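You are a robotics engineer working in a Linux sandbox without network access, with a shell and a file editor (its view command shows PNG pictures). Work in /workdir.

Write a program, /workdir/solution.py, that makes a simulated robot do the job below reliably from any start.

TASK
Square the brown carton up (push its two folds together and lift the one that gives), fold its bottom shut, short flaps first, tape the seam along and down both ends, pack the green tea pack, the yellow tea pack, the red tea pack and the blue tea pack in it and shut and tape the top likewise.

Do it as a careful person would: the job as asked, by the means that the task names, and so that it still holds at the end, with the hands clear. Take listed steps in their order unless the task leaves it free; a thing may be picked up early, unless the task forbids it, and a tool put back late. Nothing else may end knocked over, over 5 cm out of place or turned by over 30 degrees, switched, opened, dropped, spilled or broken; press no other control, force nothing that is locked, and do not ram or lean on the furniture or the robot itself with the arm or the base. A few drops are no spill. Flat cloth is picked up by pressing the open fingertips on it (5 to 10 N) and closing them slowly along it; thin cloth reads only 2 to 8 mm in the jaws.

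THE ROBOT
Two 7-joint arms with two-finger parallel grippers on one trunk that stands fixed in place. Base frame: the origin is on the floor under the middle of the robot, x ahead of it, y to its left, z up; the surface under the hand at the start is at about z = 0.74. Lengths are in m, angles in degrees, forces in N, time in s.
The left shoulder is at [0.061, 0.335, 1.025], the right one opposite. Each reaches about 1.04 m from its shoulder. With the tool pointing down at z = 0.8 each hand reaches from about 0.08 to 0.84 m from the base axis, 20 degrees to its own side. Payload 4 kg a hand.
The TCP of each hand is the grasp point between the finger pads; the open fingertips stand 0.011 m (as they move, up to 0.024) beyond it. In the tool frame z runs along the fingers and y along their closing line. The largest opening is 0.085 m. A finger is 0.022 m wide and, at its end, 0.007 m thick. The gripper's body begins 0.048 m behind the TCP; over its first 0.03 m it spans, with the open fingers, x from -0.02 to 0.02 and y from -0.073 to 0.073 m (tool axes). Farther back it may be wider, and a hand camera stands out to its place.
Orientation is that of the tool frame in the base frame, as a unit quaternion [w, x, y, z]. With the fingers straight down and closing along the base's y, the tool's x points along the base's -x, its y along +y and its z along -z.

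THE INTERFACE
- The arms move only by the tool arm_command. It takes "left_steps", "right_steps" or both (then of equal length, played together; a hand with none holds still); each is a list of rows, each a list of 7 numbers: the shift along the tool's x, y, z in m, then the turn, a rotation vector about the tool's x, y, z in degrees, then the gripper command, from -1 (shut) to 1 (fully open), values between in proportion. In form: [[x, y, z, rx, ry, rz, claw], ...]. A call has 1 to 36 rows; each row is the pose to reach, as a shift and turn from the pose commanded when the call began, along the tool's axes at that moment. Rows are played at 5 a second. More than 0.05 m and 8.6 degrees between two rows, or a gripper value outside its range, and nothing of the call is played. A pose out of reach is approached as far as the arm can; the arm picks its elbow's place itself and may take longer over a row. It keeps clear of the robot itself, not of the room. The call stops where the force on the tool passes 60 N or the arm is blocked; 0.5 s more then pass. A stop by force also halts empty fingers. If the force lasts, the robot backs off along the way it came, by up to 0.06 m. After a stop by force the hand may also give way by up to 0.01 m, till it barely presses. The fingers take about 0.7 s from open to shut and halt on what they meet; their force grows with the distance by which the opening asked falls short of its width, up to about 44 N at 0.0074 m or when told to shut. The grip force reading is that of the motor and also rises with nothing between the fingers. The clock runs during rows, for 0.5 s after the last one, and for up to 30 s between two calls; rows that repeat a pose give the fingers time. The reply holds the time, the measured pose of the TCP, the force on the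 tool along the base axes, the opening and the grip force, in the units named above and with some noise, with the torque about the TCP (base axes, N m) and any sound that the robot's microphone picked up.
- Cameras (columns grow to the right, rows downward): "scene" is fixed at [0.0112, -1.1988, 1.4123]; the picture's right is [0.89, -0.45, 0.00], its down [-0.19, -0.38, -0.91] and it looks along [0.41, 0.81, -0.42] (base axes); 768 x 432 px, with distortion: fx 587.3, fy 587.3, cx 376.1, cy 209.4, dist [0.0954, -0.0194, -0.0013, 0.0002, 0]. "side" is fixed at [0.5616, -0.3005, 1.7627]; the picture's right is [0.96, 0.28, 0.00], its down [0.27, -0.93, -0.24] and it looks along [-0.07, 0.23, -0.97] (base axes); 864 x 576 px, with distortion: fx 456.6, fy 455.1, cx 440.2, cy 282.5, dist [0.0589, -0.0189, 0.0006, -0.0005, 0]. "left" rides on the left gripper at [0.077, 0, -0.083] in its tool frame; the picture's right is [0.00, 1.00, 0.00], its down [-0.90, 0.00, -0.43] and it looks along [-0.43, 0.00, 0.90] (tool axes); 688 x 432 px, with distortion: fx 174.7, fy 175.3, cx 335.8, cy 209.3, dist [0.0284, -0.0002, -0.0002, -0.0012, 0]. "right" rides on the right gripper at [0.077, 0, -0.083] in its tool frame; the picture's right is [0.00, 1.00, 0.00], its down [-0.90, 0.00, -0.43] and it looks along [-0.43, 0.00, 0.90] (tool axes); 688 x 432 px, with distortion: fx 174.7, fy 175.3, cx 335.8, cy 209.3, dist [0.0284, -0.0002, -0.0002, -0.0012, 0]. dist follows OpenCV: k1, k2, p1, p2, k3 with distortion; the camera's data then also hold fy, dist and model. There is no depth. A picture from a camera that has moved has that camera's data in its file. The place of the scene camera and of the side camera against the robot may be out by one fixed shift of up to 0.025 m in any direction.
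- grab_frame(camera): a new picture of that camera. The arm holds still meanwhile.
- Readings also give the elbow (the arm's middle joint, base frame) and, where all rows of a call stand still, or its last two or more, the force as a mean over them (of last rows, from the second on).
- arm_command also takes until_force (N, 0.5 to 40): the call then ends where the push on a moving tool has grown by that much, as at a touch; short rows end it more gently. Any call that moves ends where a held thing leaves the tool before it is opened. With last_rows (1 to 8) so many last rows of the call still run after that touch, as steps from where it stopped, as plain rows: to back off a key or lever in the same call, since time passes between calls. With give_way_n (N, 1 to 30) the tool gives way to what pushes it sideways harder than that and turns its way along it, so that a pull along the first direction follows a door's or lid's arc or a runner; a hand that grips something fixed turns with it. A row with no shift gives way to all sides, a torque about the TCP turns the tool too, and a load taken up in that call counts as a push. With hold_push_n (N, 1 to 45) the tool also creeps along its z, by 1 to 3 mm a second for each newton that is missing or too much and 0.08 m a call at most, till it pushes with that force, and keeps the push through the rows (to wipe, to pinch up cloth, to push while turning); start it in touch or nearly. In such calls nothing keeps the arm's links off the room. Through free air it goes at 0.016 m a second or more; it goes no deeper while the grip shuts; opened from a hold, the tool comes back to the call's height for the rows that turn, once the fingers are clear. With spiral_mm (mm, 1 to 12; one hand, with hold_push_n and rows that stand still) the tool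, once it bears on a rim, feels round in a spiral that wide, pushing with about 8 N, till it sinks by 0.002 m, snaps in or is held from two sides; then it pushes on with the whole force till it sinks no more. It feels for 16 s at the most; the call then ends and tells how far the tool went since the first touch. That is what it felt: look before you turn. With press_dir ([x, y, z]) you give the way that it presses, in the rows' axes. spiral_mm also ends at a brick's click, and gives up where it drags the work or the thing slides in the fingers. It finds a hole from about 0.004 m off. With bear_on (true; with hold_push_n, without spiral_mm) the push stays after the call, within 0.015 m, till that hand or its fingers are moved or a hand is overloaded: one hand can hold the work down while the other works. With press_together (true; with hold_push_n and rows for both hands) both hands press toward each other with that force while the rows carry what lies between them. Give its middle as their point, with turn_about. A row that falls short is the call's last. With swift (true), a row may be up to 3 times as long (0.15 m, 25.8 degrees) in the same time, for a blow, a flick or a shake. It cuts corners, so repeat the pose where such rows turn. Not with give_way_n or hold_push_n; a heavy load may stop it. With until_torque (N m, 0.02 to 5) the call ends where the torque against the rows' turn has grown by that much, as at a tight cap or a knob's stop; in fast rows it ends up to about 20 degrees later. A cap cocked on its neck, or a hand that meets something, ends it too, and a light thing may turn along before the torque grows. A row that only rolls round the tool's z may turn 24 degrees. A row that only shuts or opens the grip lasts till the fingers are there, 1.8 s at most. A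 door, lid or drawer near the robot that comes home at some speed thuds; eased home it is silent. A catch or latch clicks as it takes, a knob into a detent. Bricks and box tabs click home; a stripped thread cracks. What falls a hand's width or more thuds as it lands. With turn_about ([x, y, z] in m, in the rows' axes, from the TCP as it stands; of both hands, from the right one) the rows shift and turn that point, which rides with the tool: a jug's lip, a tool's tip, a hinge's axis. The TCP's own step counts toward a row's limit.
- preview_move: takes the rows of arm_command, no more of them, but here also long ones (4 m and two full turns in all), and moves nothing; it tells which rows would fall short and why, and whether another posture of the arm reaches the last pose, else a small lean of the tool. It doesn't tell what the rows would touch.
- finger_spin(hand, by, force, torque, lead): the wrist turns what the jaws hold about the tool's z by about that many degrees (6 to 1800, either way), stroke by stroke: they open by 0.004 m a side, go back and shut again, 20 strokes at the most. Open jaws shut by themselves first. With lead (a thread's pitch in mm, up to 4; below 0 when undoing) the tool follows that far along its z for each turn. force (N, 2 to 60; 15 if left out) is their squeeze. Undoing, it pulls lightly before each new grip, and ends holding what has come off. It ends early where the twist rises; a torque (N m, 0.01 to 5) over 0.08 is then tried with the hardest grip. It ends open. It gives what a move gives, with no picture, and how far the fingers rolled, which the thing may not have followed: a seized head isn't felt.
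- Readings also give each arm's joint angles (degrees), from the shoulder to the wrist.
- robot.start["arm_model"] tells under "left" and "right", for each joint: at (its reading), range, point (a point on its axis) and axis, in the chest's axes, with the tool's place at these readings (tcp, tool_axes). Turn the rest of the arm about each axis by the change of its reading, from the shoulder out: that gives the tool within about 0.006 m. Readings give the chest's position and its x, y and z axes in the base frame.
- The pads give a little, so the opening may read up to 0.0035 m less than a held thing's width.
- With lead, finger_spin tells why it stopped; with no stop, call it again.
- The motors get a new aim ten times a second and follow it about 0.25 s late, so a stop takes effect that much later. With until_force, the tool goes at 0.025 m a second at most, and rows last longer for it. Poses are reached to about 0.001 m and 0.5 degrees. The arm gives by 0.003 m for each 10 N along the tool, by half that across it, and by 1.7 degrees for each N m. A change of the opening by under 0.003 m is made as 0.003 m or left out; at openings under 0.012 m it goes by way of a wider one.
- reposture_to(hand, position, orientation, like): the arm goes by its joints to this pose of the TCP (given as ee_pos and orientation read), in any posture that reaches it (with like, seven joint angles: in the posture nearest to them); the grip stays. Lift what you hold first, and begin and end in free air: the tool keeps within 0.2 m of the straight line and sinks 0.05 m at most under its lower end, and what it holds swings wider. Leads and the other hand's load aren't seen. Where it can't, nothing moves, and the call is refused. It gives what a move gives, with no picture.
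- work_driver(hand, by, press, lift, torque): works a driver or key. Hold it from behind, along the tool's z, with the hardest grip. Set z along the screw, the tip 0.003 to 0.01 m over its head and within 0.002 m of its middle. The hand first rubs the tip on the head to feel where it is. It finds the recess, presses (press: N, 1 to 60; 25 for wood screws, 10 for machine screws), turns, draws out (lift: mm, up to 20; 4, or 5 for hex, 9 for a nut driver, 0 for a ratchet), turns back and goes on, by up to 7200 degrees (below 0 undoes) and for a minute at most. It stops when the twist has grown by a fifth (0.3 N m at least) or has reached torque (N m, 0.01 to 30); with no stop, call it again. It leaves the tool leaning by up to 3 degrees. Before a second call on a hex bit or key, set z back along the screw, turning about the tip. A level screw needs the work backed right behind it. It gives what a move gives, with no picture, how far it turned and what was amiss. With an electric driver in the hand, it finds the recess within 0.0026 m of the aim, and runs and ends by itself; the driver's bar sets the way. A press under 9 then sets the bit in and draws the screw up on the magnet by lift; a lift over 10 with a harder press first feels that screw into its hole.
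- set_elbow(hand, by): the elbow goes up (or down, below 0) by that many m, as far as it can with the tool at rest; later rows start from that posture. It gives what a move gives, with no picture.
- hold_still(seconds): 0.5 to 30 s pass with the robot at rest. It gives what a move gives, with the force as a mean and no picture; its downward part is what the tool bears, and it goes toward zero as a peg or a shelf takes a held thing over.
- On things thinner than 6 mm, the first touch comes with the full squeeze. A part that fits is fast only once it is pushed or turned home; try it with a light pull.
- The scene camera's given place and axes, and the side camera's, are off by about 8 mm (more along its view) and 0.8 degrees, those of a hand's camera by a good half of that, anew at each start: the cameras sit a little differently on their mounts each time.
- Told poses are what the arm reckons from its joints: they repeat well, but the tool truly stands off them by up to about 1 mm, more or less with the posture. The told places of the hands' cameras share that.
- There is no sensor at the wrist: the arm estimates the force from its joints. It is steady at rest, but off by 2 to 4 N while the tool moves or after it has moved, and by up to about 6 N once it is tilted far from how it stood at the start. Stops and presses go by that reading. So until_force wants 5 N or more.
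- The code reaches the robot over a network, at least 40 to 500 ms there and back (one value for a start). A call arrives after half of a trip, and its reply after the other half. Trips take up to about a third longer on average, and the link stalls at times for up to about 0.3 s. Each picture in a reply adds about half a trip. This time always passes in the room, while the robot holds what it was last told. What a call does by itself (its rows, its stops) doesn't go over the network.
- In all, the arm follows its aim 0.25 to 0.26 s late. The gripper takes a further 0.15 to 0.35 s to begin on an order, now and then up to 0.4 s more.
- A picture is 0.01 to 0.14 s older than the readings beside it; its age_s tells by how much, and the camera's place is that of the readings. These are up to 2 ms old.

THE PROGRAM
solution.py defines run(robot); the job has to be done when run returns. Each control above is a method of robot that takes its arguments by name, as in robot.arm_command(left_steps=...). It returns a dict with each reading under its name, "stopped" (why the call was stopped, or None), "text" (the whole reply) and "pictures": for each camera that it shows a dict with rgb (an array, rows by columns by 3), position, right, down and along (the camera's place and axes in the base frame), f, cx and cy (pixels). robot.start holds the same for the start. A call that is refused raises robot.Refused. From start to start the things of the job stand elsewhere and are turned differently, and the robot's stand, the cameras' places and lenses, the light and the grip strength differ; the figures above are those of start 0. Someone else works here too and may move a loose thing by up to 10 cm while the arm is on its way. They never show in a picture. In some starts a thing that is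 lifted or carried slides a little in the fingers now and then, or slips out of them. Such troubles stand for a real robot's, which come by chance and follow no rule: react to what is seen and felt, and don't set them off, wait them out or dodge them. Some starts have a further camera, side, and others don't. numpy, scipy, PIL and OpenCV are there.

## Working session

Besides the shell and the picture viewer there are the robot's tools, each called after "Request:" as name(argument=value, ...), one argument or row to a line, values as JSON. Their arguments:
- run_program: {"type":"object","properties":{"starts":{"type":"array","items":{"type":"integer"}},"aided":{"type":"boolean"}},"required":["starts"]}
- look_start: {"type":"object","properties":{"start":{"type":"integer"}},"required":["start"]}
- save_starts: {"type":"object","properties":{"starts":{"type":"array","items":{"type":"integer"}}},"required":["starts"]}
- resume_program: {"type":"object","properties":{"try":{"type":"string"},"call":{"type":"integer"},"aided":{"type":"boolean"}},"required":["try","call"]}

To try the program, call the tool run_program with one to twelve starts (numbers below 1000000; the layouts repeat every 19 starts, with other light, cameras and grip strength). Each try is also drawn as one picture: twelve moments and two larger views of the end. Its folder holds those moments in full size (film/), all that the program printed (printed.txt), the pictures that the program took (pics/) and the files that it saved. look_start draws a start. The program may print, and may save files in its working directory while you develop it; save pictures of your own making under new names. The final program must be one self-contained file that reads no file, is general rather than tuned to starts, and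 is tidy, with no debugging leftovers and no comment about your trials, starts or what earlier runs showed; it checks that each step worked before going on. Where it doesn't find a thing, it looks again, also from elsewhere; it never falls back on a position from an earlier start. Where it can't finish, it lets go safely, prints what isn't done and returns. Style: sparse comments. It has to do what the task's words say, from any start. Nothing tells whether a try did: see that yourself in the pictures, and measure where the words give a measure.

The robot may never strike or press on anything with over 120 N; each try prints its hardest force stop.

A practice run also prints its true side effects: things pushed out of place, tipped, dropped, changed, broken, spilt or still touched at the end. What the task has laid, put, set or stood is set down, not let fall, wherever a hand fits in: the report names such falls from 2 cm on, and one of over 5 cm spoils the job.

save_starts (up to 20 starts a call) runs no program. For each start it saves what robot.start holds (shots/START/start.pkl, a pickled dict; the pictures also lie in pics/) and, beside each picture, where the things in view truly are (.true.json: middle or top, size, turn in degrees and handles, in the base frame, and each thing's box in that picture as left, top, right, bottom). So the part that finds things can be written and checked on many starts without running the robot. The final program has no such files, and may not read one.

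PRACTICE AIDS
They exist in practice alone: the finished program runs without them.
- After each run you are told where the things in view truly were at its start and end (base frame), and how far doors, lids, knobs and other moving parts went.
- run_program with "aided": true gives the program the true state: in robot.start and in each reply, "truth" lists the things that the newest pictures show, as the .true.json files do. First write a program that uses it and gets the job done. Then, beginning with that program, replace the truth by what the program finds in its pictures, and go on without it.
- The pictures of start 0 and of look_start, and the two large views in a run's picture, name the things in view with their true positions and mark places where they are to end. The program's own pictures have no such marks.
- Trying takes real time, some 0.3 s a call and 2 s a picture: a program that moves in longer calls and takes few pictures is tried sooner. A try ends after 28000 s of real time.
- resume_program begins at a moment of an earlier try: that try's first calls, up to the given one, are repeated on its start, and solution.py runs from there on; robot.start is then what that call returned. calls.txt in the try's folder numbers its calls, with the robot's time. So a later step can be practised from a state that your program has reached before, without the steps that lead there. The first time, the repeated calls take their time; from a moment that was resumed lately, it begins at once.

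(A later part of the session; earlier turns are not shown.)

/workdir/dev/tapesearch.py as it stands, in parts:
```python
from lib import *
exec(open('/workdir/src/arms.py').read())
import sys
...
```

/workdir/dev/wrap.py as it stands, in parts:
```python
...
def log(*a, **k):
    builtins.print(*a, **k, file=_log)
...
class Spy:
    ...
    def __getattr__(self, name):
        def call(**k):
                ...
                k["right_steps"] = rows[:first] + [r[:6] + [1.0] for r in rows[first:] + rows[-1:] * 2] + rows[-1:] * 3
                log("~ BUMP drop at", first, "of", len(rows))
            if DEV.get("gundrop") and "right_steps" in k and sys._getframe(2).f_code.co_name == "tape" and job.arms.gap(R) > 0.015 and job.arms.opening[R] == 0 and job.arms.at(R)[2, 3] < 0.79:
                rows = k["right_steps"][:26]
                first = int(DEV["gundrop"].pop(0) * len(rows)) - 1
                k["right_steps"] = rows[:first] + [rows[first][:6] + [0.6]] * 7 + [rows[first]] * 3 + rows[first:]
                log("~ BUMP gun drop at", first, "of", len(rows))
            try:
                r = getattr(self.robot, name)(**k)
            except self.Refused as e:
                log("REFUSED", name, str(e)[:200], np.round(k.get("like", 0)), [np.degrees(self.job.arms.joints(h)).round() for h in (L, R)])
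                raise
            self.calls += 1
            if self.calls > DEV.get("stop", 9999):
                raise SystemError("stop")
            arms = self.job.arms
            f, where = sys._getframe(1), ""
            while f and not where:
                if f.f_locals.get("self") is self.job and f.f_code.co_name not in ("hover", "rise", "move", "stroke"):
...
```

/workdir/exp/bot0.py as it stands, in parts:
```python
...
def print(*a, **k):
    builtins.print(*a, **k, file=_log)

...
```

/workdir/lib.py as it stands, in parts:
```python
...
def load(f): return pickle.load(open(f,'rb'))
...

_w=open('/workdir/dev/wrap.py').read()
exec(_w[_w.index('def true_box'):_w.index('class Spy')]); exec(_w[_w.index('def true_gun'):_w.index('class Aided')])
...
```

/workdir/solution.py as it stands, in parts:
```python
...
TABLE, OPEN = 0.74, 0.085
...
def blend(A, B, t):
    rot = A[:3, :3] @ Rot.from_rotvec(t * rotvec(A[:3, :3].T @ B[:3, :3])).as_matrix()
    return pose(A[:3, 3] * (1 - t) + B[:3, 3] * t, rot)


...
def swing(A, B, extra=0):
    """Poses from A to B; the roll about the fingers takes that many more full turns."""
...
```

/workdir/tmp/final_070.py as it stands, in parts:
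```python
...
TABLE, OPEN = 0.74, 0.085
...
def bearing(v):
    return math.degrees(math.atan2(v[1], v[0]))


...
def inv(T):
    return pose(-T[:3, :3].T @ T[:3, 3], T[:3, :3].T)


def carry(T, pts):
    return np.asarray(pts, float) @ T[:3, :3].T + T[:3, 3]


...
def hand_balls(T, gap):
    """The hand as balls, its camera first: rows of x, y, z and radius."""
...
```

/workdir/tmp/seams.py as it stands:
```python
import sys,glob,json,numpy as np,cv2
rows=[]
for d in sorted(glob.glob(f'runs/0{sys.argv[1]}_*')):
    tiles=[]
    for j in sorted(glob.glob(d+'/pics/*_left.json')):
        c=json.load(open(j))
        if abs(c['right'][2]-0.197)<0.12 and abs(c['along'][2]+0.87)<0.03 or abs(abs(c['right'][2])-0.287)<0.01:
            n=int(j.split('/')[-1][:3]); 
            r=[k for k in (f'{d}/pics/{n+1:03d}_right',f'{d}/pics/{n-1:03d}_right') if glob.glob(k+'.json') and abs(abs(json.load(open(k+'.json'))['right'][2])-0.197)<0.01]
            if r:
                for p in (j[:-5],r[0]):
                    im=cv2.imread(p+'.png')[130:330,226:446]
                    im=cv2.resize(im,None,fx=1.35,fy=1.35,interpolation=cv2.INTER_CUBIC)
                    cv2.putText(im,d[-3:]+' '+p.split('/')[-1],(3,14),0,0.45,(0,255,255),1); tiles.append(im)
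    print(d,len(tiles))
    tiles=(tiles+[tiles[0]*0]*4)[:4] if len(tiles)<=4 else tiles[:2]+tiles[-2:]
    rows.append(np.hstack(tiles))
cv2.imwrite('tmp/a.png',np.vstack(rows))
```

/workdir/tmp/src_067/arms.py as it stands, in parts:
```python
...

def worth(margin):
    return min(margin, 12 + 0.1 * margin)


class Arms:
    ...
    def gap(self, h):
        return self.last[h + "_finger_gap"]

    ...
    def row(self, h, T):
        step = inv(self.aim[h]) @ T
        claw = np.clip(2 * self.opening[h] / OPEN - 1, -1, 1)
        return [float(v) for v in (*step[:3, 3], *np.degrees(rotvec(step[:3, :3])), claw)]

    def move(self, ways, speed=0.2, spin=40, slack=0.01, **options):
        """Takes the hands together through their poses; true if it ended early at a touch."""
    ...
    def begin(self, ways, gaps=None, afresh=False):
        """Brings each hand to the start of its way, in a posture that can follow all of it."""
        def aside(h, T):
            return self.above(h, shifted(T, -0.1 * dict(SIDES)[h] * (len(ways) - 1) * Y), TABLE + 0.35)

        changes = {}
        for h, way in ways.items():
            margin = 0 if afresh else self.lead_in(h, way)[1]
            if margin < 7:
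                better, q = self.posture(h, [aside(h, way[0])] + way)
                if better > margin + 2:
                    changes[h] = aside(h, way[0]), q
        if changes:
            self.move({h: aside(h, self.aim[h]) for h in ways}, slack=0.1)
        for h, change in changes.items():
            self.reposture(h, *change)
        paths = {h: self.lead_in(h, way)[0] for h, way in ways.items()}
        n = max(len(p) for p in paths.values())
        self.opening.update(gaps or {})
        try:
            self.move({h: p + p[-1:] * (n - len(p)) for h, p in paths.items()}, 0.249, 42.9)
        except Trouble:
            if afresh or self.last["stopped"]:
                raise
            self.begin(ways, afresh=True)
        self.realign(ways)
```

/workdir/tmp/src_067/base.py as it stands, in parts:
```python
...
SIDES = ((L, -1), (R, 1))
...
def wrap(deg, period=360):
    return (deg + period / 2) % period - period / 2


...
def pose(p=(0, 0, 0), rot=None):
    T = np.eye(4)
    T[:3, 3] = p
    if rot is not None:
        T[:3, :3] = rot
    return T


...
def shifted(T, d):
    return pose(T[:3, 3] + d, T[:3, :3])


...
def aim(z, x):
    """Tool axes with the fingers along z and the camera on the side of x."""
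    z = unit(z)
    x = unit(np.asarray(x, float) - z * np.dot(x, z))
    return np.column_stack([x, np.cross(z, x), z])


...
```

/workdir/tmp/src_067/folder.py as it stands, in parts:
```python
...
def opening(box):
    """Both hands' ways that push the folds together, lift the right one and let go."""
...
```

```bash
cd /workdir && cat > /tmp/t.py <<'E'
import pickle,numpy as np,sys
sys.path.insert(0,'tmp')
from final_070 import *
np.set_printoptions(precision=3,suppress=True)
for n in (4,8,12):
    s=pickle.load(open('runs/071_start127/state%03d.pkl'%n,'rb'))
    A,B=s['aim'][L],s['aim'][R]
    a,b=hand_balls(A,OPEN),hand_balls(B,OPEN)
    d=np.linalg.norm(a[:,None,:3]-b[None,:,:3],axis=2)-a[:,None,3]-b[None,:,3]
    print(A[:3,3],bearing(A[:,0]),B[:3,3],bearing(B[:,0]),d.min(),np.unravel_index(d.argmin(),d.shape), carry(inv(A),b[0,:3]), carry(inv(B),a[0,:3]))
E
python3 /tmp/t.py; ls runs/071_start127/film; python3 -c "
import cv2,glob
f=sorted(glob.glob('runs/071_start127/film/*'))
im=cv2.imread(f[1]);print(im.shape);h,w=im.shape[:2]
cv2.imwrite('tmp/a.png',cv2.resize(im[int(.1*h):int(.5*h),int(.42*w):int(.75*w)],None,fx=3,fy=3,interpolation=cv2.INTER_CUBIC))"
```

```text
[ 0.514 -0.016  1.089] -174.4752496590358 [ 0.448 -0.145  1.043] 53.54320146019041 -0.013870884722978694 (np.int64(7), np.int64(0)) [ 0.03  -0.059 -0.045] [ 0.095 -0.077 -0.147]
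[ 0.511 -0.049  1.096] -175.4764218224423 [ 0.436 -0.155  1.044] 34.62946730636799 -0.018267442993882665 (np.int64(7), np.int64(0)) [ 0.027 -0.054 -0.043] [ 0.067 -0.072 -0.153]
[ 0.508 -0.09   1.103] -177.1516512626161 [ 0.425 -0.171  1.041] 14.592793978102016 -0.019324542173019477 (np.int64(7), np.int64(0)) [ 0.026 -0.052 -0.04 ] [ 0.046 -0.059 -0.159]
00_0s.png
01_5s.png
02_5s.png
03_10s.png
04_15s.png
05_28s.png
06_28s.png
07_40s.png
08_46s.png
09_53s.png
10_53s.png
11_54s.png
(400, 640, 3)
```

View /workdir/tmp/a.png

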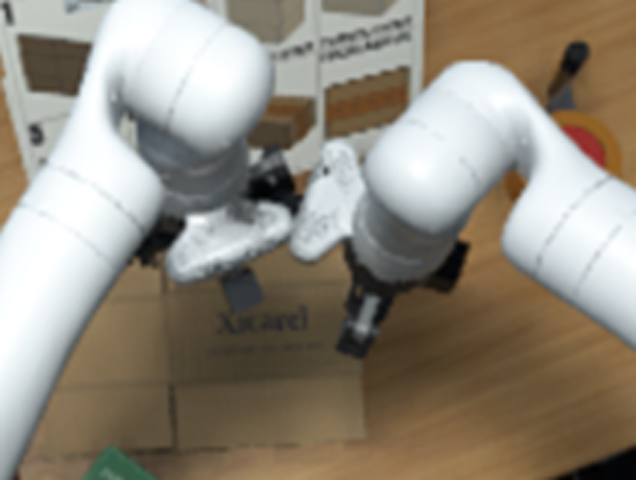

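```bash
cd /workdir && cat ed.py && cat > /tmp/e.py <<'E'
import re
p='src/arms.py'; s=open(p).read()
s=s.replace('''def worth(margin):''','''def kept_apart(poses, moving):
    """The moving hands' poses, shifted outward till the hands pass each other with room to spare."""
    left, right = (hand_balls(poses[h], OPEN) for h in (L, R))
    x, y, z = np.moveaxis(left[:, None, :3] - right[:, :3], 2, 0)
    lack = max(0, (1.2 * (left[:, 3:] + right[:, 3] + 0.05) - y - 0.66 * np.hypot(x, z)).max())
    return {h: shifted(poses[h], -s * lack / len(moving) * Y) for h, s in SIDES if h in moving}


def worth(margin):''')
old='''        n = max(len(p) for p in paths.values())
        self.opening.update(gaps or {})
        try:
            self.move({h: p + p[-1:] * (n - len(p)) for h, p in paths.items()}, 0.249, 42.9)
'''
new='''        rows = [kept_apart(self.aim | {h: p[min(i, len(p) - 1)] for h, p in paths.items()}, paths)
                for i in range(max(map(len, paths.values())) - 1)]
        self.opening.update(gaps or {})
        try:
            self.move({h: [row[h] for row in rows] + p[-1:] for h, p in paths.items()}, 0.249, 42.9)
'''
assert old in s; open(p,'w').write(s.replace(old,new))
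p='dev/wrap.py'; s=open(p).read()
old='''            try:
                r = getattr(self.robot, name)(**k)
'''
new='''            if name == "arm_command":
                near = []
                for i in range(len(k.get("left_steps") or k.get("right_steps"))):
                    a, b = (hand_balls(job.arms.aim[h] @ (pose(k[h + "_steps"][i][:3], Rot.from_rotvec(np.radians(k[h + "_steps"][i][3:6])).as_matrix()) if h + "_steps" in k else np.eye(4)), job.arms.gap(h)) for h in (L, R))
                    d = np.linalg.norm(a[:, None, :3] - b[:, :3], axis=2) - a[:, 3:] - b[:, 3]
                    near.append((round(1000 * d.min()), i, *map(int, np.unravel_index(d.argmin(), d.shape))))
                if min(near)[0] < 35:
                    log("~ NEAR", self.calls + 1, self.step, sys._getframe(2).f_code.co_name, min(near), "of", len(near))
'''+old
assert old in s; open(p,'w').write(s.replace(old,new))
E
python3 /tmp/e.py && ./mk && python3 tmp/seams.py 70
```

```text
def sub(f,a,b):
    p=f if '/' in f else f'/workdir/src/{f}.py'; s=open(p).read()
    if s.count(a)!=1: return print('FAILED sub',f,s.count(a),repr(a[:70]))
    open(p,'w').write(s.replace(a,b))
def span(f,a,z,b):
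    p=f if '/' in f else f'/workdir/src/{f}.py'; s=open(p).read()
    try: i=s.index(a); j=s.index(z,i+len(a)) if z else len(s)
    except ValueError:
        open('/workdir/tmp/failed_span.txt','a').write(b); return print('FAILED span',f,repr(a[:50]),repr(z[:50]))
    open(p,'w').write(s[:i]+b+s[j:])
runs/070_start127 4
runs/070_start128 4
runs/070_start129 4
runs/070_start130 4
runs/070_start131 4
runs/070_start132 4
runs/070_start133 4
```

Request:
run_program(
  starts=[127,108],
  aided=true,
)

```text
start 127: the program ran to its end; ended at 1080 s after 514 calls; force stops 0; side effects: none; picture: runs/072_start127/film.png
truly, at the start (base frame, m): brown carton middle [0.551, 0.037, 0.742], turned -104.0 degrees; tea pack middle [0.392, 0.096, 0.78], turned -145.0 degrees; brown carton inside top [0.508, 0.048, 0.814], turned -104.0 degrees; tea pack middle [0.278, 0.191, 0.78], turned 13.0 degrees; tea pack middle [0.479, 0.211, 0.78], turned 170.0 degrees; tea pack middle [0.386, 0.208, 0.78], turned -73.0 degrees; brown carton back bottom flap middle [0.433, -0.077, 0.751], turned to 0.0 degrees (shut 90.0, open 0.0); brown carton back wall middle [0.516, -0.098, 0.751], turned to 178.0 degrees (shut 90.0, open 0.0); brown carton front bottom flap middle [0.468, 0.059, 0.742], turned to -0.0 degrees (shut 90.0, open 0.0); brown carton left bottom flap middle [0.479, 0.087, 0.748], turned to 0.0 degrees (shut 90.0, open 0.0); brown carton back top flap middle [0.6, -0.12, 0.751], turned to 0.0 degrees (shut 90.0, open 0.0); brown carton left wall middle [0.559, 0.067, 0.748], turned to 2.0 degrees (shut 90.0, open 0.0); brown carton front top flap middle [0.635, 0.016, 0.742], turned to -0.0 degrees (shut 90.0, open 0.0); brown carton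 left top flap middle [0.639, 0.046, 0.748], turned to 0.0 degrees (shut 90.0, open 0.0); carton leaflet middle [0.778, -0.125, 0.873], turned -93.0 degrees
truly, at the end (base frame, m): brown carton middle [0.456, -0.261, 0.792], turned -150.0 degrees; tea pack middle [0.482, -0.202, 0.787], turned -150.0 degrees; brown carton inside top [0.42, -0.199, 0.748], turned -150.0 degrees; tea pack middle [0.395, -0.249, 0.787], turned 30.0 degrees; tea pack middle [0.45, -0.146, 0.787], turned 30.0 degrees; tea pack middle [0.363, -0.193, 0.787], turned 30.0 degrees; brown carton left top flap middle [0.477, -0.165, 0.839], turned to 90.0 degrees (shut 90.0, open 0.0); brown carton right top flap middle [0.363, -0.232, 0.839], turned to 90.0 degrees (shut 90.0, open 0.0); brown carton back top flap middle [0.402, -0.168, 0.843], turned to 90.3 degrees (shut 90.0, open 0.0); brown carton front top flap middle [0.438, -0.23, 0.843], turned to 90.3 degrees (shut 90.0, open 0.0); brown carton right wall middle [0.332, -0.25, 0.792], turned to 89.9 degrees (shut 90.0, open 0.0); brown carton left wall middle [0.508, -0.147, 0.792], turned to 89.9 degrees (shut 90.0, open 0.0); brown carton back wall middle [0.384, -0.137, 0.792], turned to 90.1 degrees (shut 90.0, open 0.0); brown carton left bottom flap middle [0.477, -0.165, 0.745], turned to 89.7 degrees (shut 90.0, open 0.0); brown carton back bottom flap middle [0.402, -0.168, 0.742], turned to 90.0 degrees (shut 90.0, open 0.0); brown carton front bottom flap middle [0.438, -0.23, 0.742], turned to 90.0 degrees (shut 90.0, open 0.0)
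truly, parts that move: brown carton back bottom flap turns from 90 (shut) to 0 (open) degrees: 0 at the start, 0 to 90.3 on the way, 90 at the end; brown carton back wall turns from 90 (shut) to 0 (open) degrees: 178 at the start, 45 to 178 on the way, 90.1 at the end; brown carton front bottom flap turns from 90 (shut) to 0 (open) degrees: -0 at the start, -0.1 to 90.3 on the way, 90 at the end; brown carton left bottom flap turns from 90 (shut) to 0 (open) degrees: 0 at the start, 0 to 90 on the way, 89.7 at the end; brown carton back top flap turns from 90 (shut) to 0 (open) degrees: 0 at the start, -0.3 to 90.4 on the way, 90.3 at the end; brown carton left wall turns from 90 (shut) to 0 (open) degrees: 2 at the start, 2 to 135 on the way, 89.9 at the end; brown carton front top flap turns from 90 (shut) to 0 (open) degrees: -0 at the start, -0.6 to 90.3 on the way, 90.3 at the end; brown carton left top flap turns from 90 (shut) to 0 (open) degrees: 0 at the start, -3.1 to 90 on the way, 90 at the end
stow: the green tea pack slipped out of the fingers
stow: the green tea pack is not where it was
stow: the blue tea pack slipped out of the fingers

start 108: the program ran to its end; ended at 764 s after 389 calls; force stops 0; side effects: none; picture: runs/072_start108/film.png
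truly, at the start (base frame, m): brown carton middle [0.551, 0.037, 0.742], turned -104.0 degrees; tea pack middle [0.392, 0.096, 0.78], turned -145.0 degrees; brown carton inside top [0.508, 0.048, 0.814], turned -104.0 degrees; tea pack middle [0.278, 0.191, 0.78], turned 13.0 degrees; tea pack middle [0.479, 0.211, 0.78], turned 170.0 degrees; tea pack middle [0.386, 0.208, 0.78], turned -73.0 degrees; brown carton back bottom flap middle [0.433, -0.077, 0.751], turned to 0.0 degrees (shut 90.0, open 0.0); brown carton back wall middle [0.516, -0.098, 0.751], turned to 178.0 degrees (shut 90.0, open 0.0); brown carton front bottom flap middle [0.468, 0.059, 0.742], turned to -0.0 degrees (shut 90.0, open 0.0); brown carton back top flap middle [0.6, -0.12, 0.751], turned to 0.0 degrees (shut 90.0, open 0.0); brown carton left bottom flap middle [0.479, 0.087, 0.748], turned to 0.0 degrees (shut 90.0, open 0.0); brown carton left wall middle [0.559, 0.067, 0.748], turned to 2.0 degrees (shut 90.0, open 0.0); brown carton front top flap middle [0.635, 0.016, 0.742], turned to -0.0 degrees (shut 90.0, open 0.0); brown carton left top flap middle [0.639, 0.046, 0.748], turned to 0.0 degrees (shut 90.0, open 0.0); carton leaflet middle [0.778, -0.125, 0.873], turned -93.0 degrees
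truly, at the end (base frame, m): brown carton middle [0.456, -0.261, 0.792], turned -149.0 degrees; tea pack middle [0.481, -0.203, 0.787], turned -149.0 degrees; brown carton inside top [0.419, -0.199, 0.748], turned -149.0 degrees; tea pack middle [0.396, -0.254, 0.787], turned 31.0 degrees; tea pack middle [0.448, -0.144, 0.787], turned 31.0 degrees; tea pack middle [0.364, -0.2, 0.787], turned 31.0 degrees; brown carton right top flap middle [0.362, -0.233, 0.839], turned to 90.0 degrees (shut 90.0, open 0.0); brown carton left top flap middle [0.476, -0.166, 0.839], turned to 90.0 degrees (shut 90.0, open 0.0); brown carton back top flap middle [0.401, -0.168, 0.843], turned to 90.3 degrees (shut 90.0, open 0.0); brown carton front top flap middle [0.438, -0.23, 0.843], turned to 90.3 degrees (shut 90.0, open 0.0); brown carton right wall middle [0.332, -0.251, 0.792], turned to 89.9 degrees (shut 90.0, open 0.0); brown carton left wall middle [0.507, -0.147, 0.792], turned to 89.9 degrees (shut 90.0, open 0.0); brown carton back wall middle [0.383, -0.137, 0.792], turned to 90.1 degrees (shut 90.0, open 0.0); brown carton left bottom flap middle [0.476, -0.166, 0.745], turned to 89.7 degrees (shut 90.0, open 0.0); brown carton back bottom flap middle [0.401, -0.168, 0.742], turned to 90.0 degrees (shut 90.0, open 0.0); brown carton front bottom flap middle [0.438, -0.23, 0.742], turned to 90.0 degrees (shut 90.0, open 0.0)
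truly, parts that move: brown carton back bottom flap turns from 90 (shut) to 0 (open) degrees: 0 at the start, 0 to 90.3 on the way, 90 at the end; brown carton back wall turns from 90 (shut) to 0 (open) degrees: 178 at the start, 45 to 178 on the way, 90.1 at the end; brown carton front bottom flap turns from 90 (shut) to 0 (open) degrees: -0 at the start, -0.4 to 90.4 on the way, 90 at the end; brown carton back top flap turns from 90 (shut) to 0 (open) degrees: 0 at the start, -0.2 to 90.4 on the way, 90.3 at the end; brown carton left bottom flap turns from 90 (shut) to 0 (open) degrees: 0 at the start, 0 to 90 on the way, 89.7 at the end; brown carton left wall turns from 90 (shut) to 0 (open) degrees: 2 at the start, 2 to 135 on the way, 89.9 at the end; brown carton front top flap turns from 90 (shut) to 0 (open) degrees: -0 at the start, -1 to 90.3 on the way, 90.3 at the end; brown carton left top flap turns from 90 (shut) to 0 (open) degrees: 0 at the start, -3.7 to 90 on the way, 90 at the end
```

```bash
cd /workdir && ./sm 72; for s in 127 108; do grep NEAR runs/072_start$s/log.txt | cut -c8- | tr '\n' ';'; echo; echo; done; ./lg 72_start127 0 3; grep -B5 "slipped out" runs/072_start127/log.txt | sed -E 's/\| [^>]*//' | cut -c1-150
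```

```text
runs/072_start108 surv lay_ open squa roll fold leng tape cros roll roll stow stow stow stow stow fold leng tape | repost 10 cpu 74
   min score box 0.22 pack 0.39 gun 0.45 heldgun 0.43 heldpack 0.48 stowed 0.31 sweep 0.34 ################ ################
   18 ~ room 0.27 end 0.29 foot 0.69 packs 0.056 gun [ 0.527 -0.474] 4 g 0.39,0.10 y 0.28,0.19 r 0.48,0.21 b 0.38,0.21
   27 ~ BUMP ('pack', 0.358, 0.099, 0.78, -161)
   30 ~ MOVED green [0.392 0.096 0.78 ] [0.357 0.099 0.78 ] err 0.6mm 0.0
   389 END []
runs/072_start127 surv lay_ open squa roll fold leng tape cros roll roll stow stow stow stow stow stow stow stow stow stow stow fold leng tape | repost 21 cpu 116
   min score box 0.22 pack 0.37 gun 0.45 heldgun 0.37 heldpack 0.43 stowed 0.20 sweep 0.33 ################ ################
   18 ~ room 0.27 end 0.29 foot 0.69 packs 0.057 gun [ 0.526 -0.475] 4 g 0.39,0.10 y 0.28,0.19 r 0.48,0.21 b 0.39,0.21
   27 ~ BUMP ('pack', 0.363, 0.099, 0.78, -146)
   30 ~ MOVED green [0.394 0.097 0.78 ] [0.365 0.1   0.78 ] err 1.8mm 0.0
   209 !! stow the green tea pack slipped out of the fingers
   241 ~ FOUND green [0.382 0.121 0.78 ] [0. 0. 1.]  err 2.7mm 0.0
   247 !! stow the green tea pack is not where it was
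   267 ~ FOUND green [0.337 0.074 0.78 ] [0. 0. 1.]  err 3.0mm 0.0
   363 363 [797] stow:15 R:e-4,268,0 F0,2,0 g66.0 s0 >heard: thud >stopped in row 8 (right hand): the held thing left the tool; the commanded pose is now the measured one
   364 !! stow the blue tea pack slipped out of the fingers
   393 ~ FOUND blue [0.456 0.096 0.78 ] [0. 0. 1.]  err 2.4mm 0.0
   499 ~ held gun True 0.47 [-9.8  2.3 -5.7] [ -0.1 -12.8   0.7]
   514 END []
69 5 fold fold (-5, 26, 1, 6) of 27;70 5 fold fold (15, 0, 5, 7) of 2;73 5 fold fold (19, 11, 6, 6) of 13;74 5 fold fold (28, 0, 2, 6) of 7;75 5 fold fold (32, 14, 6, 6) of 15;76 5 fold fold (32, 0, 6, 6) of 4;424 22 fold fold (-5, 26, 1, 6) of 27;425 22 fold fold (15, 0, 1, 7) of 2;428 22 fold fold (19, 11, 6, 6) of 13;429 22 fold fold (28, 0, 2, 6) of 7;430 22 fold fold (32, 14, 6, 6) of 15;431 22 fold fold (32, 0, 6, 6) of 4;

69 5 fold fold (-5, 26, 5, 6) of 27;70 5 fold fold (15, 0, 1, 7) of 2;73 5 fold fold (19, 11, 6, 6) of 13;74 5 fold fold (28, 0, 2, 6) of 7;75 5 fold fold (32, 14, 6, 6) of 15;76 5 fold fold (32, 0, 6, 6) of 4;299 16 fold fold (-5, 26, 1, 6) of 27;300 16 fold fold (15, 0, 1, 7) of 2;303 16 fold fold (19, 11, 6, 6) of 13;304 16 fold fold (28, 0, 2, 6) of 7;305 16 fold fold (32, 14, 6, 6) of 15;306 16 fold fold (32, 0, 6, 6) of 4;

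== 0 survey call 0 cpu 0
1 look_around:3 L:F0,2,1 g85.2 R:F0,1,0 g85.2 | 0.534 -0.030 y-104.5 w2.0 f[0 0 -0 0]
2 look_around:3 L:F-1,2,1 g85.2 R:F0,2,2 g85.2 
205 [466] clasp:3 R:F1,1,2 g72.1 s0 
206 [468] clasp:4 R:F1,1,2 g68.9 s12 
207 [469] stow:14 R:e-1,0,-48 F-1,-1,1 g64.8 s0 >stopped in row 5 (right hand): the held thing left the tool; the commanded pose is now the measured o
208 [470] stow:14 L:F2,0,0 g60.0 s0 R:F1,0,0 g64.8 s0 
209 [473] stow:15 R:F0,0,0 g64.8 s0 
!! stow the green tea pack slipped out of the fingers
--
360 [791] clasp:3 R:F1,-1,2 g72.1 s0 
361 [792] clasp:4 R:F1,-1,2 g69.2 s7 
362 [795] stow:14 R:F1,-1,0 g69.2 s7 
363 [797] stow:15 R:e-4,268,0 F0,2,0 g66.0 s0 >heard: thud >stopped in row 8 (right hand): the held thing left the tool; the commanded pose is now the
364 [800] stow:15 L:F0,-1,2 g63.9 s0 R:F2,1,1 g66.0 s0 
!! stow the blue tea pack slipped out of the fingers
```

```bash
cd /workdir && ./lg 72_start127 194 207 130; ./lg 72_start127 241 250 130; ./lg 72_start127 69 70; grep -hE "(stow|bring|set_down|carrying).*left the tool" runs/04[4-9]*/log.txt runs/05*/log.txt runs/06[0-6]*/log.txt | sed -E 's/\| [^>]*//; s/\(.*//' | cut -c1-110
```

```text
194 park:2 L:F0,0,3 g60.0 | 0.431 -0.183 y-98.0 w90.1 f[0 -0 1 -0]
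195 carrying:9 R:F1,0,1 g60.4 
196 carrying:9 reposture_to R:F2,-1,0 g60.4 [ -42   30    0  102  125 -102  -76]->[  31   38  -53   56 -149  -97 -130] 
197 carrying:9 R:F0,0,1 g85.2 
198 descend:3 R:F1,-1,2 g85.2 
~ pack green 0.55 err 1.3mm 0.0
201 descend:3 R:F1,-1,2 g85.2 | 0.431 -0.183 y-98.0 w90.1 f[0 0 1 -0]
202 descend:4 R:F1,1,2 g85.2 
203 clasp:3 R:F1,1,2 g72.4 s0 
204 clasp:4 R:F1,0,3 g69.2 s7 
205 clasp:3 R:F1,1,2 g72.1 s0 
206 clasp:4 R:F1,1,2 g68.9 s12 
207 stow:14 R:e-1,0,-48 F-1,-1,1 g64.8 s0 >stop5r left-tool
241 look_around:3 L:F1,0,1 g85.2 R:F2,1,0 g84.8 | 0.431 -0.183 y-98.0 w90.1 f[0 -0 1 -0]
~ box 0.29 0.432 -0.183 y-97.9 w90.0 f[0 0 0 0]  err -0.7 1.1 y0.0 w-0.1
~ sweep green 0.39
~ tilted green 0.39
~ FOUND green [0.382 0.121 0.78 ] [0. 0. 1.]  err 2.7mm 0.0
== 13 stow call 244 cpu 72
245 park:2 L:F2,-1,1 g85.2 
246 carrying:9 R:F0,0,0 g84.8 
247 descend:3 R:F1,-1,0 g84.8 
!! stow the green tea pack is not where it was
250 let_go:4 L:F0,0,1 g85.2 s0 R:F1,-1,0 g84.8 s0 
69 fold:26 L:F1,1,3 g0.0 R:e0,0,2 F1,-2,8 g85.7 | 0.431 -0.182 y-98.2 w90.2 f[89 89 0 0]
~ NEAR 70 5 fold fold (15, 0, 5, 7) of 2
70 fold:27 L:F0,1,0 g0.0 
234 [467] stow:13 R:e0,0,-84 F0,0,1 g65.5 >stopped in row 4 
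258 [653] stow:13 R:e0,0,-17 F1,0,0 g62.0 >heard: thud >stopped in row 6 
269 [597] stow:15 R:e-7,50,-1 F0,0,1 g61.9 >heard: thud >stopped in row 11 
217 [496] bring:16 L:e-3,5,-1 F1,0,0 g62.7 >heard: thud >stopped in row 10 
194 [379] bring:15 L:F0,0,-1 g62.3 >heard: thud >stopped in row 10 
278 [521] stow:14 R:e0,0,-3 F3,0,1 g62.9 >heard: thud >stopped in row 6 
369 [705] carrying:16 R:F3,0,3 g67.3 s2 >stopped in row 1 
274 [554] bring:15 L:e-13,115,-1 F0,-1,0 g62.7 >heard: thud >stopped in row 5 
312 [549] carrying:29 R:e0,1,-2 F2,-2,0 g61.6 >heard: thud >stopped in row 4 
297 [588] stow:14 R:e0,1,-33 F1,0,1 g63.1 >stopped in row 6 
286 [659] bring:15 L:F3,1,0 g63.7 >heard: thud >stopped in row 13 
259 [506] bring:15 L:e10,16,-1 F0,0,-1 g63.2 >heard: thud >stopped in row 13 
48 [82] bring:14 L:e-1,0,-6 F2,1,0 g63.3 >stopped in row 4 
348 [677] stow:15 R:e56,263,0 F0,1,0 g62.0 >heard: thud >stopped in row 7 
390 [747] carrying:16 R:F0,1,-1 g63.3 s0 >heard: crack >stopped in row 1 
```

View /workdir/tmp/a.png

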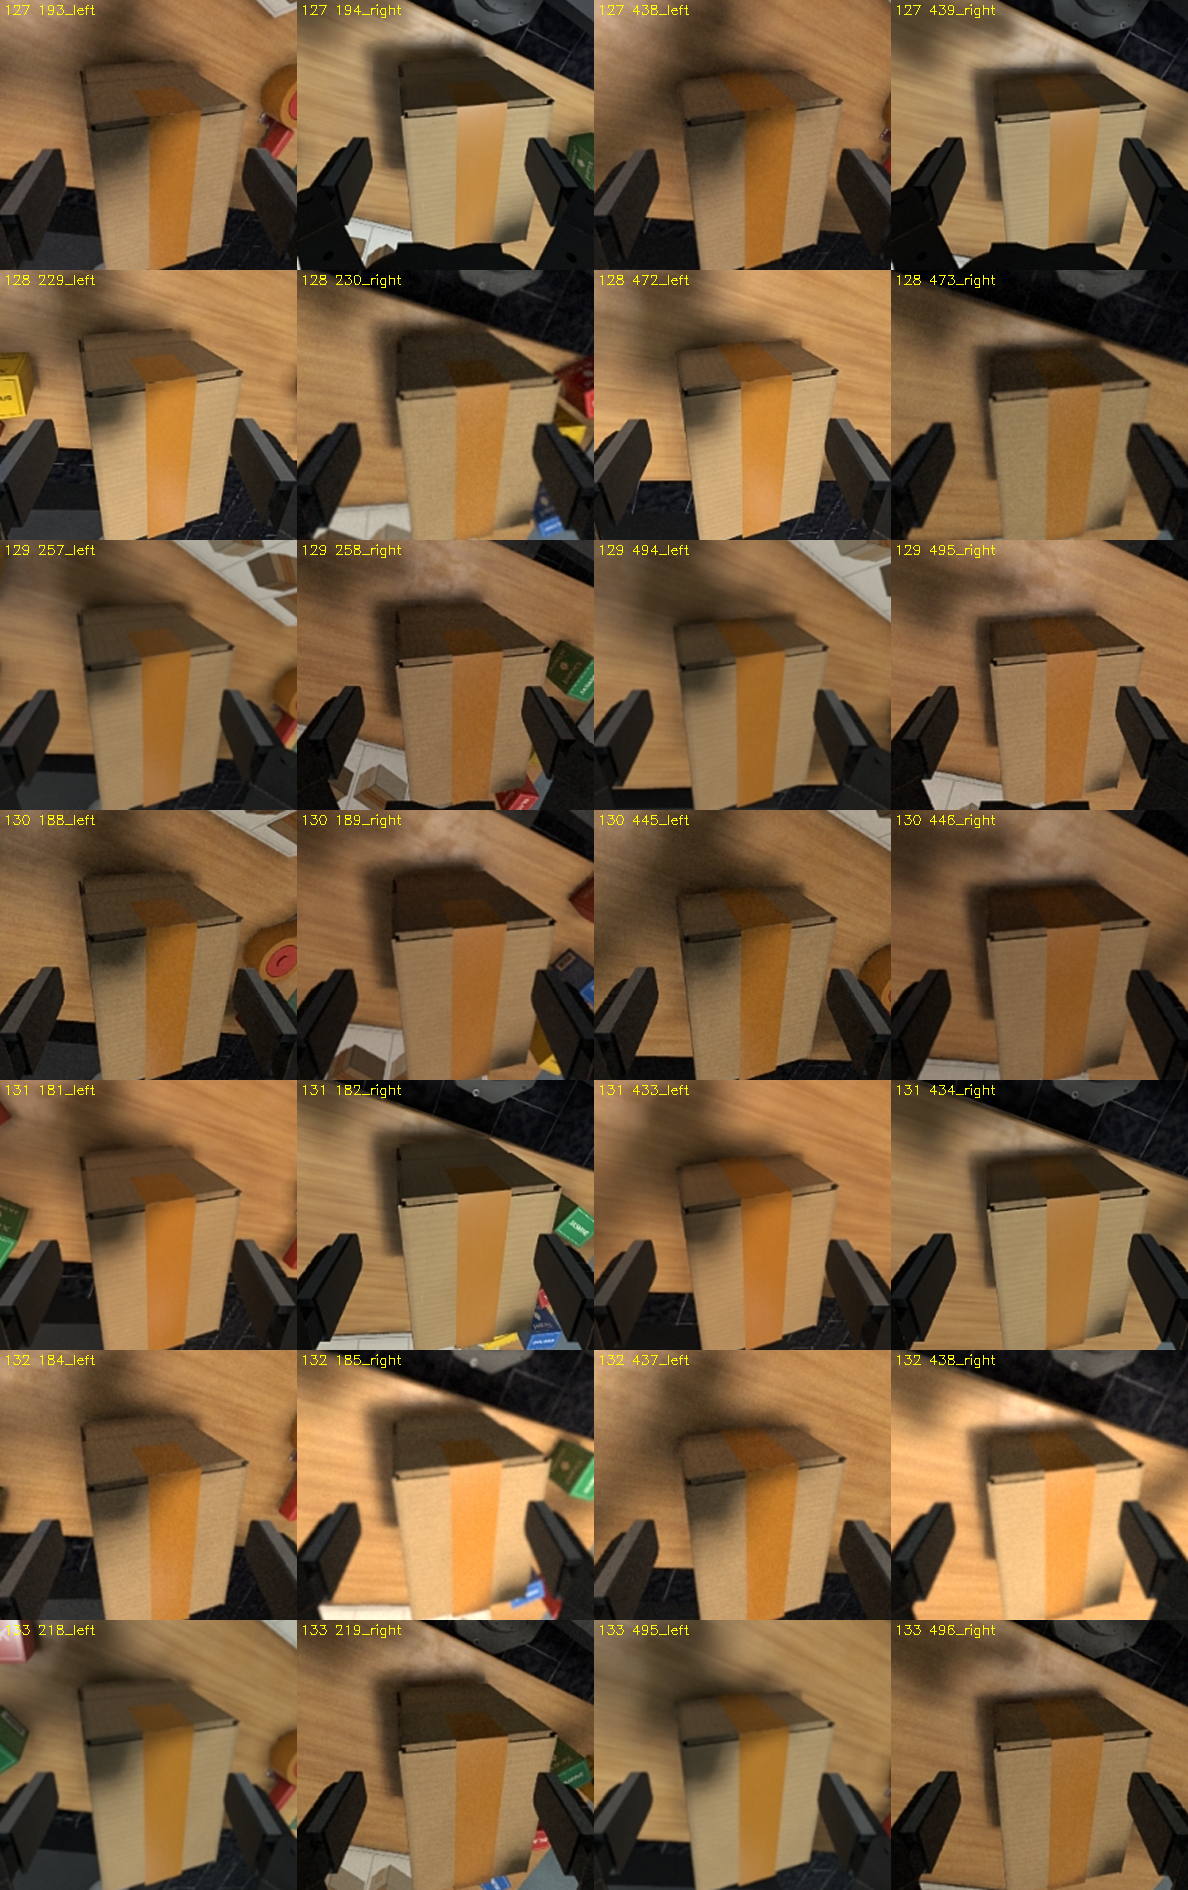

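```bash
cd /workdir && ./mk final && python3 tmp/lint.py; md5sum solution.py; rm -rf tmp/src_073; cp -r src tmp/src_073; cp solution.py tmp/final_073.py; cat > /tmp/t.py <<'E'
import sys; sys.path.insert(0,'tmp')
from final_073 import *
rng=np.random.default_rng(0)
def gap(P):
    a,b=(hand_balls(P[h],OPEN) for h in (L,R))
    return (np.linalg.norm(a[:,None,:3]-b[:,:3],axis=2)-a[:,3:]-b[:,3]).min()
old,new=[],[]
for k in range(150):
    yr=rng.uniform(-0.45,0.05); yl=yr+rng.uniform(0.28,0.55); rot=aim(-Z,-X)
    now={h:pose((rng.uniform(.4,.54),y,rng.uniform(1,1.11)),rot) for h,y in ((L,yl),(R,yr))}
    paths={h:swing(now[h],pose((0.47,-0.15-s*0.18,TABLE+0.35),rot),rng.integers(-1,2)) for h,s in SIDES}
    n=max(map(len,paths.values()))
    plain=[{h:p[min(i,len(p)-1)] for h,p in paths.items()} for i in range(n)]
    rows=[now]+[kept_apart(r,paths) for r in plain[:-1]]+plain[-1:]
    old.append(min(map(gap,plain)))
    new.append(min(gap({h:blend(a[h],b[h],t) for h in a}) for a,b in zip(rows,rows[1:]) for t in (.5,1)))
print('old',np.sort(old)[:5].round(3),(np.array(old)<0).mean(),'new',np.sort(new)[:5].round(3))
E
python3 /tmp/t.py
```

```text
unused run
2309100baf660c250ee967362e700845  solution.py
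old [-0.024 -0.016 -0.005 -0.001  0.012] 0.02666666666666667 new [0.05 0.05 0.05 0.05 0.05]
```

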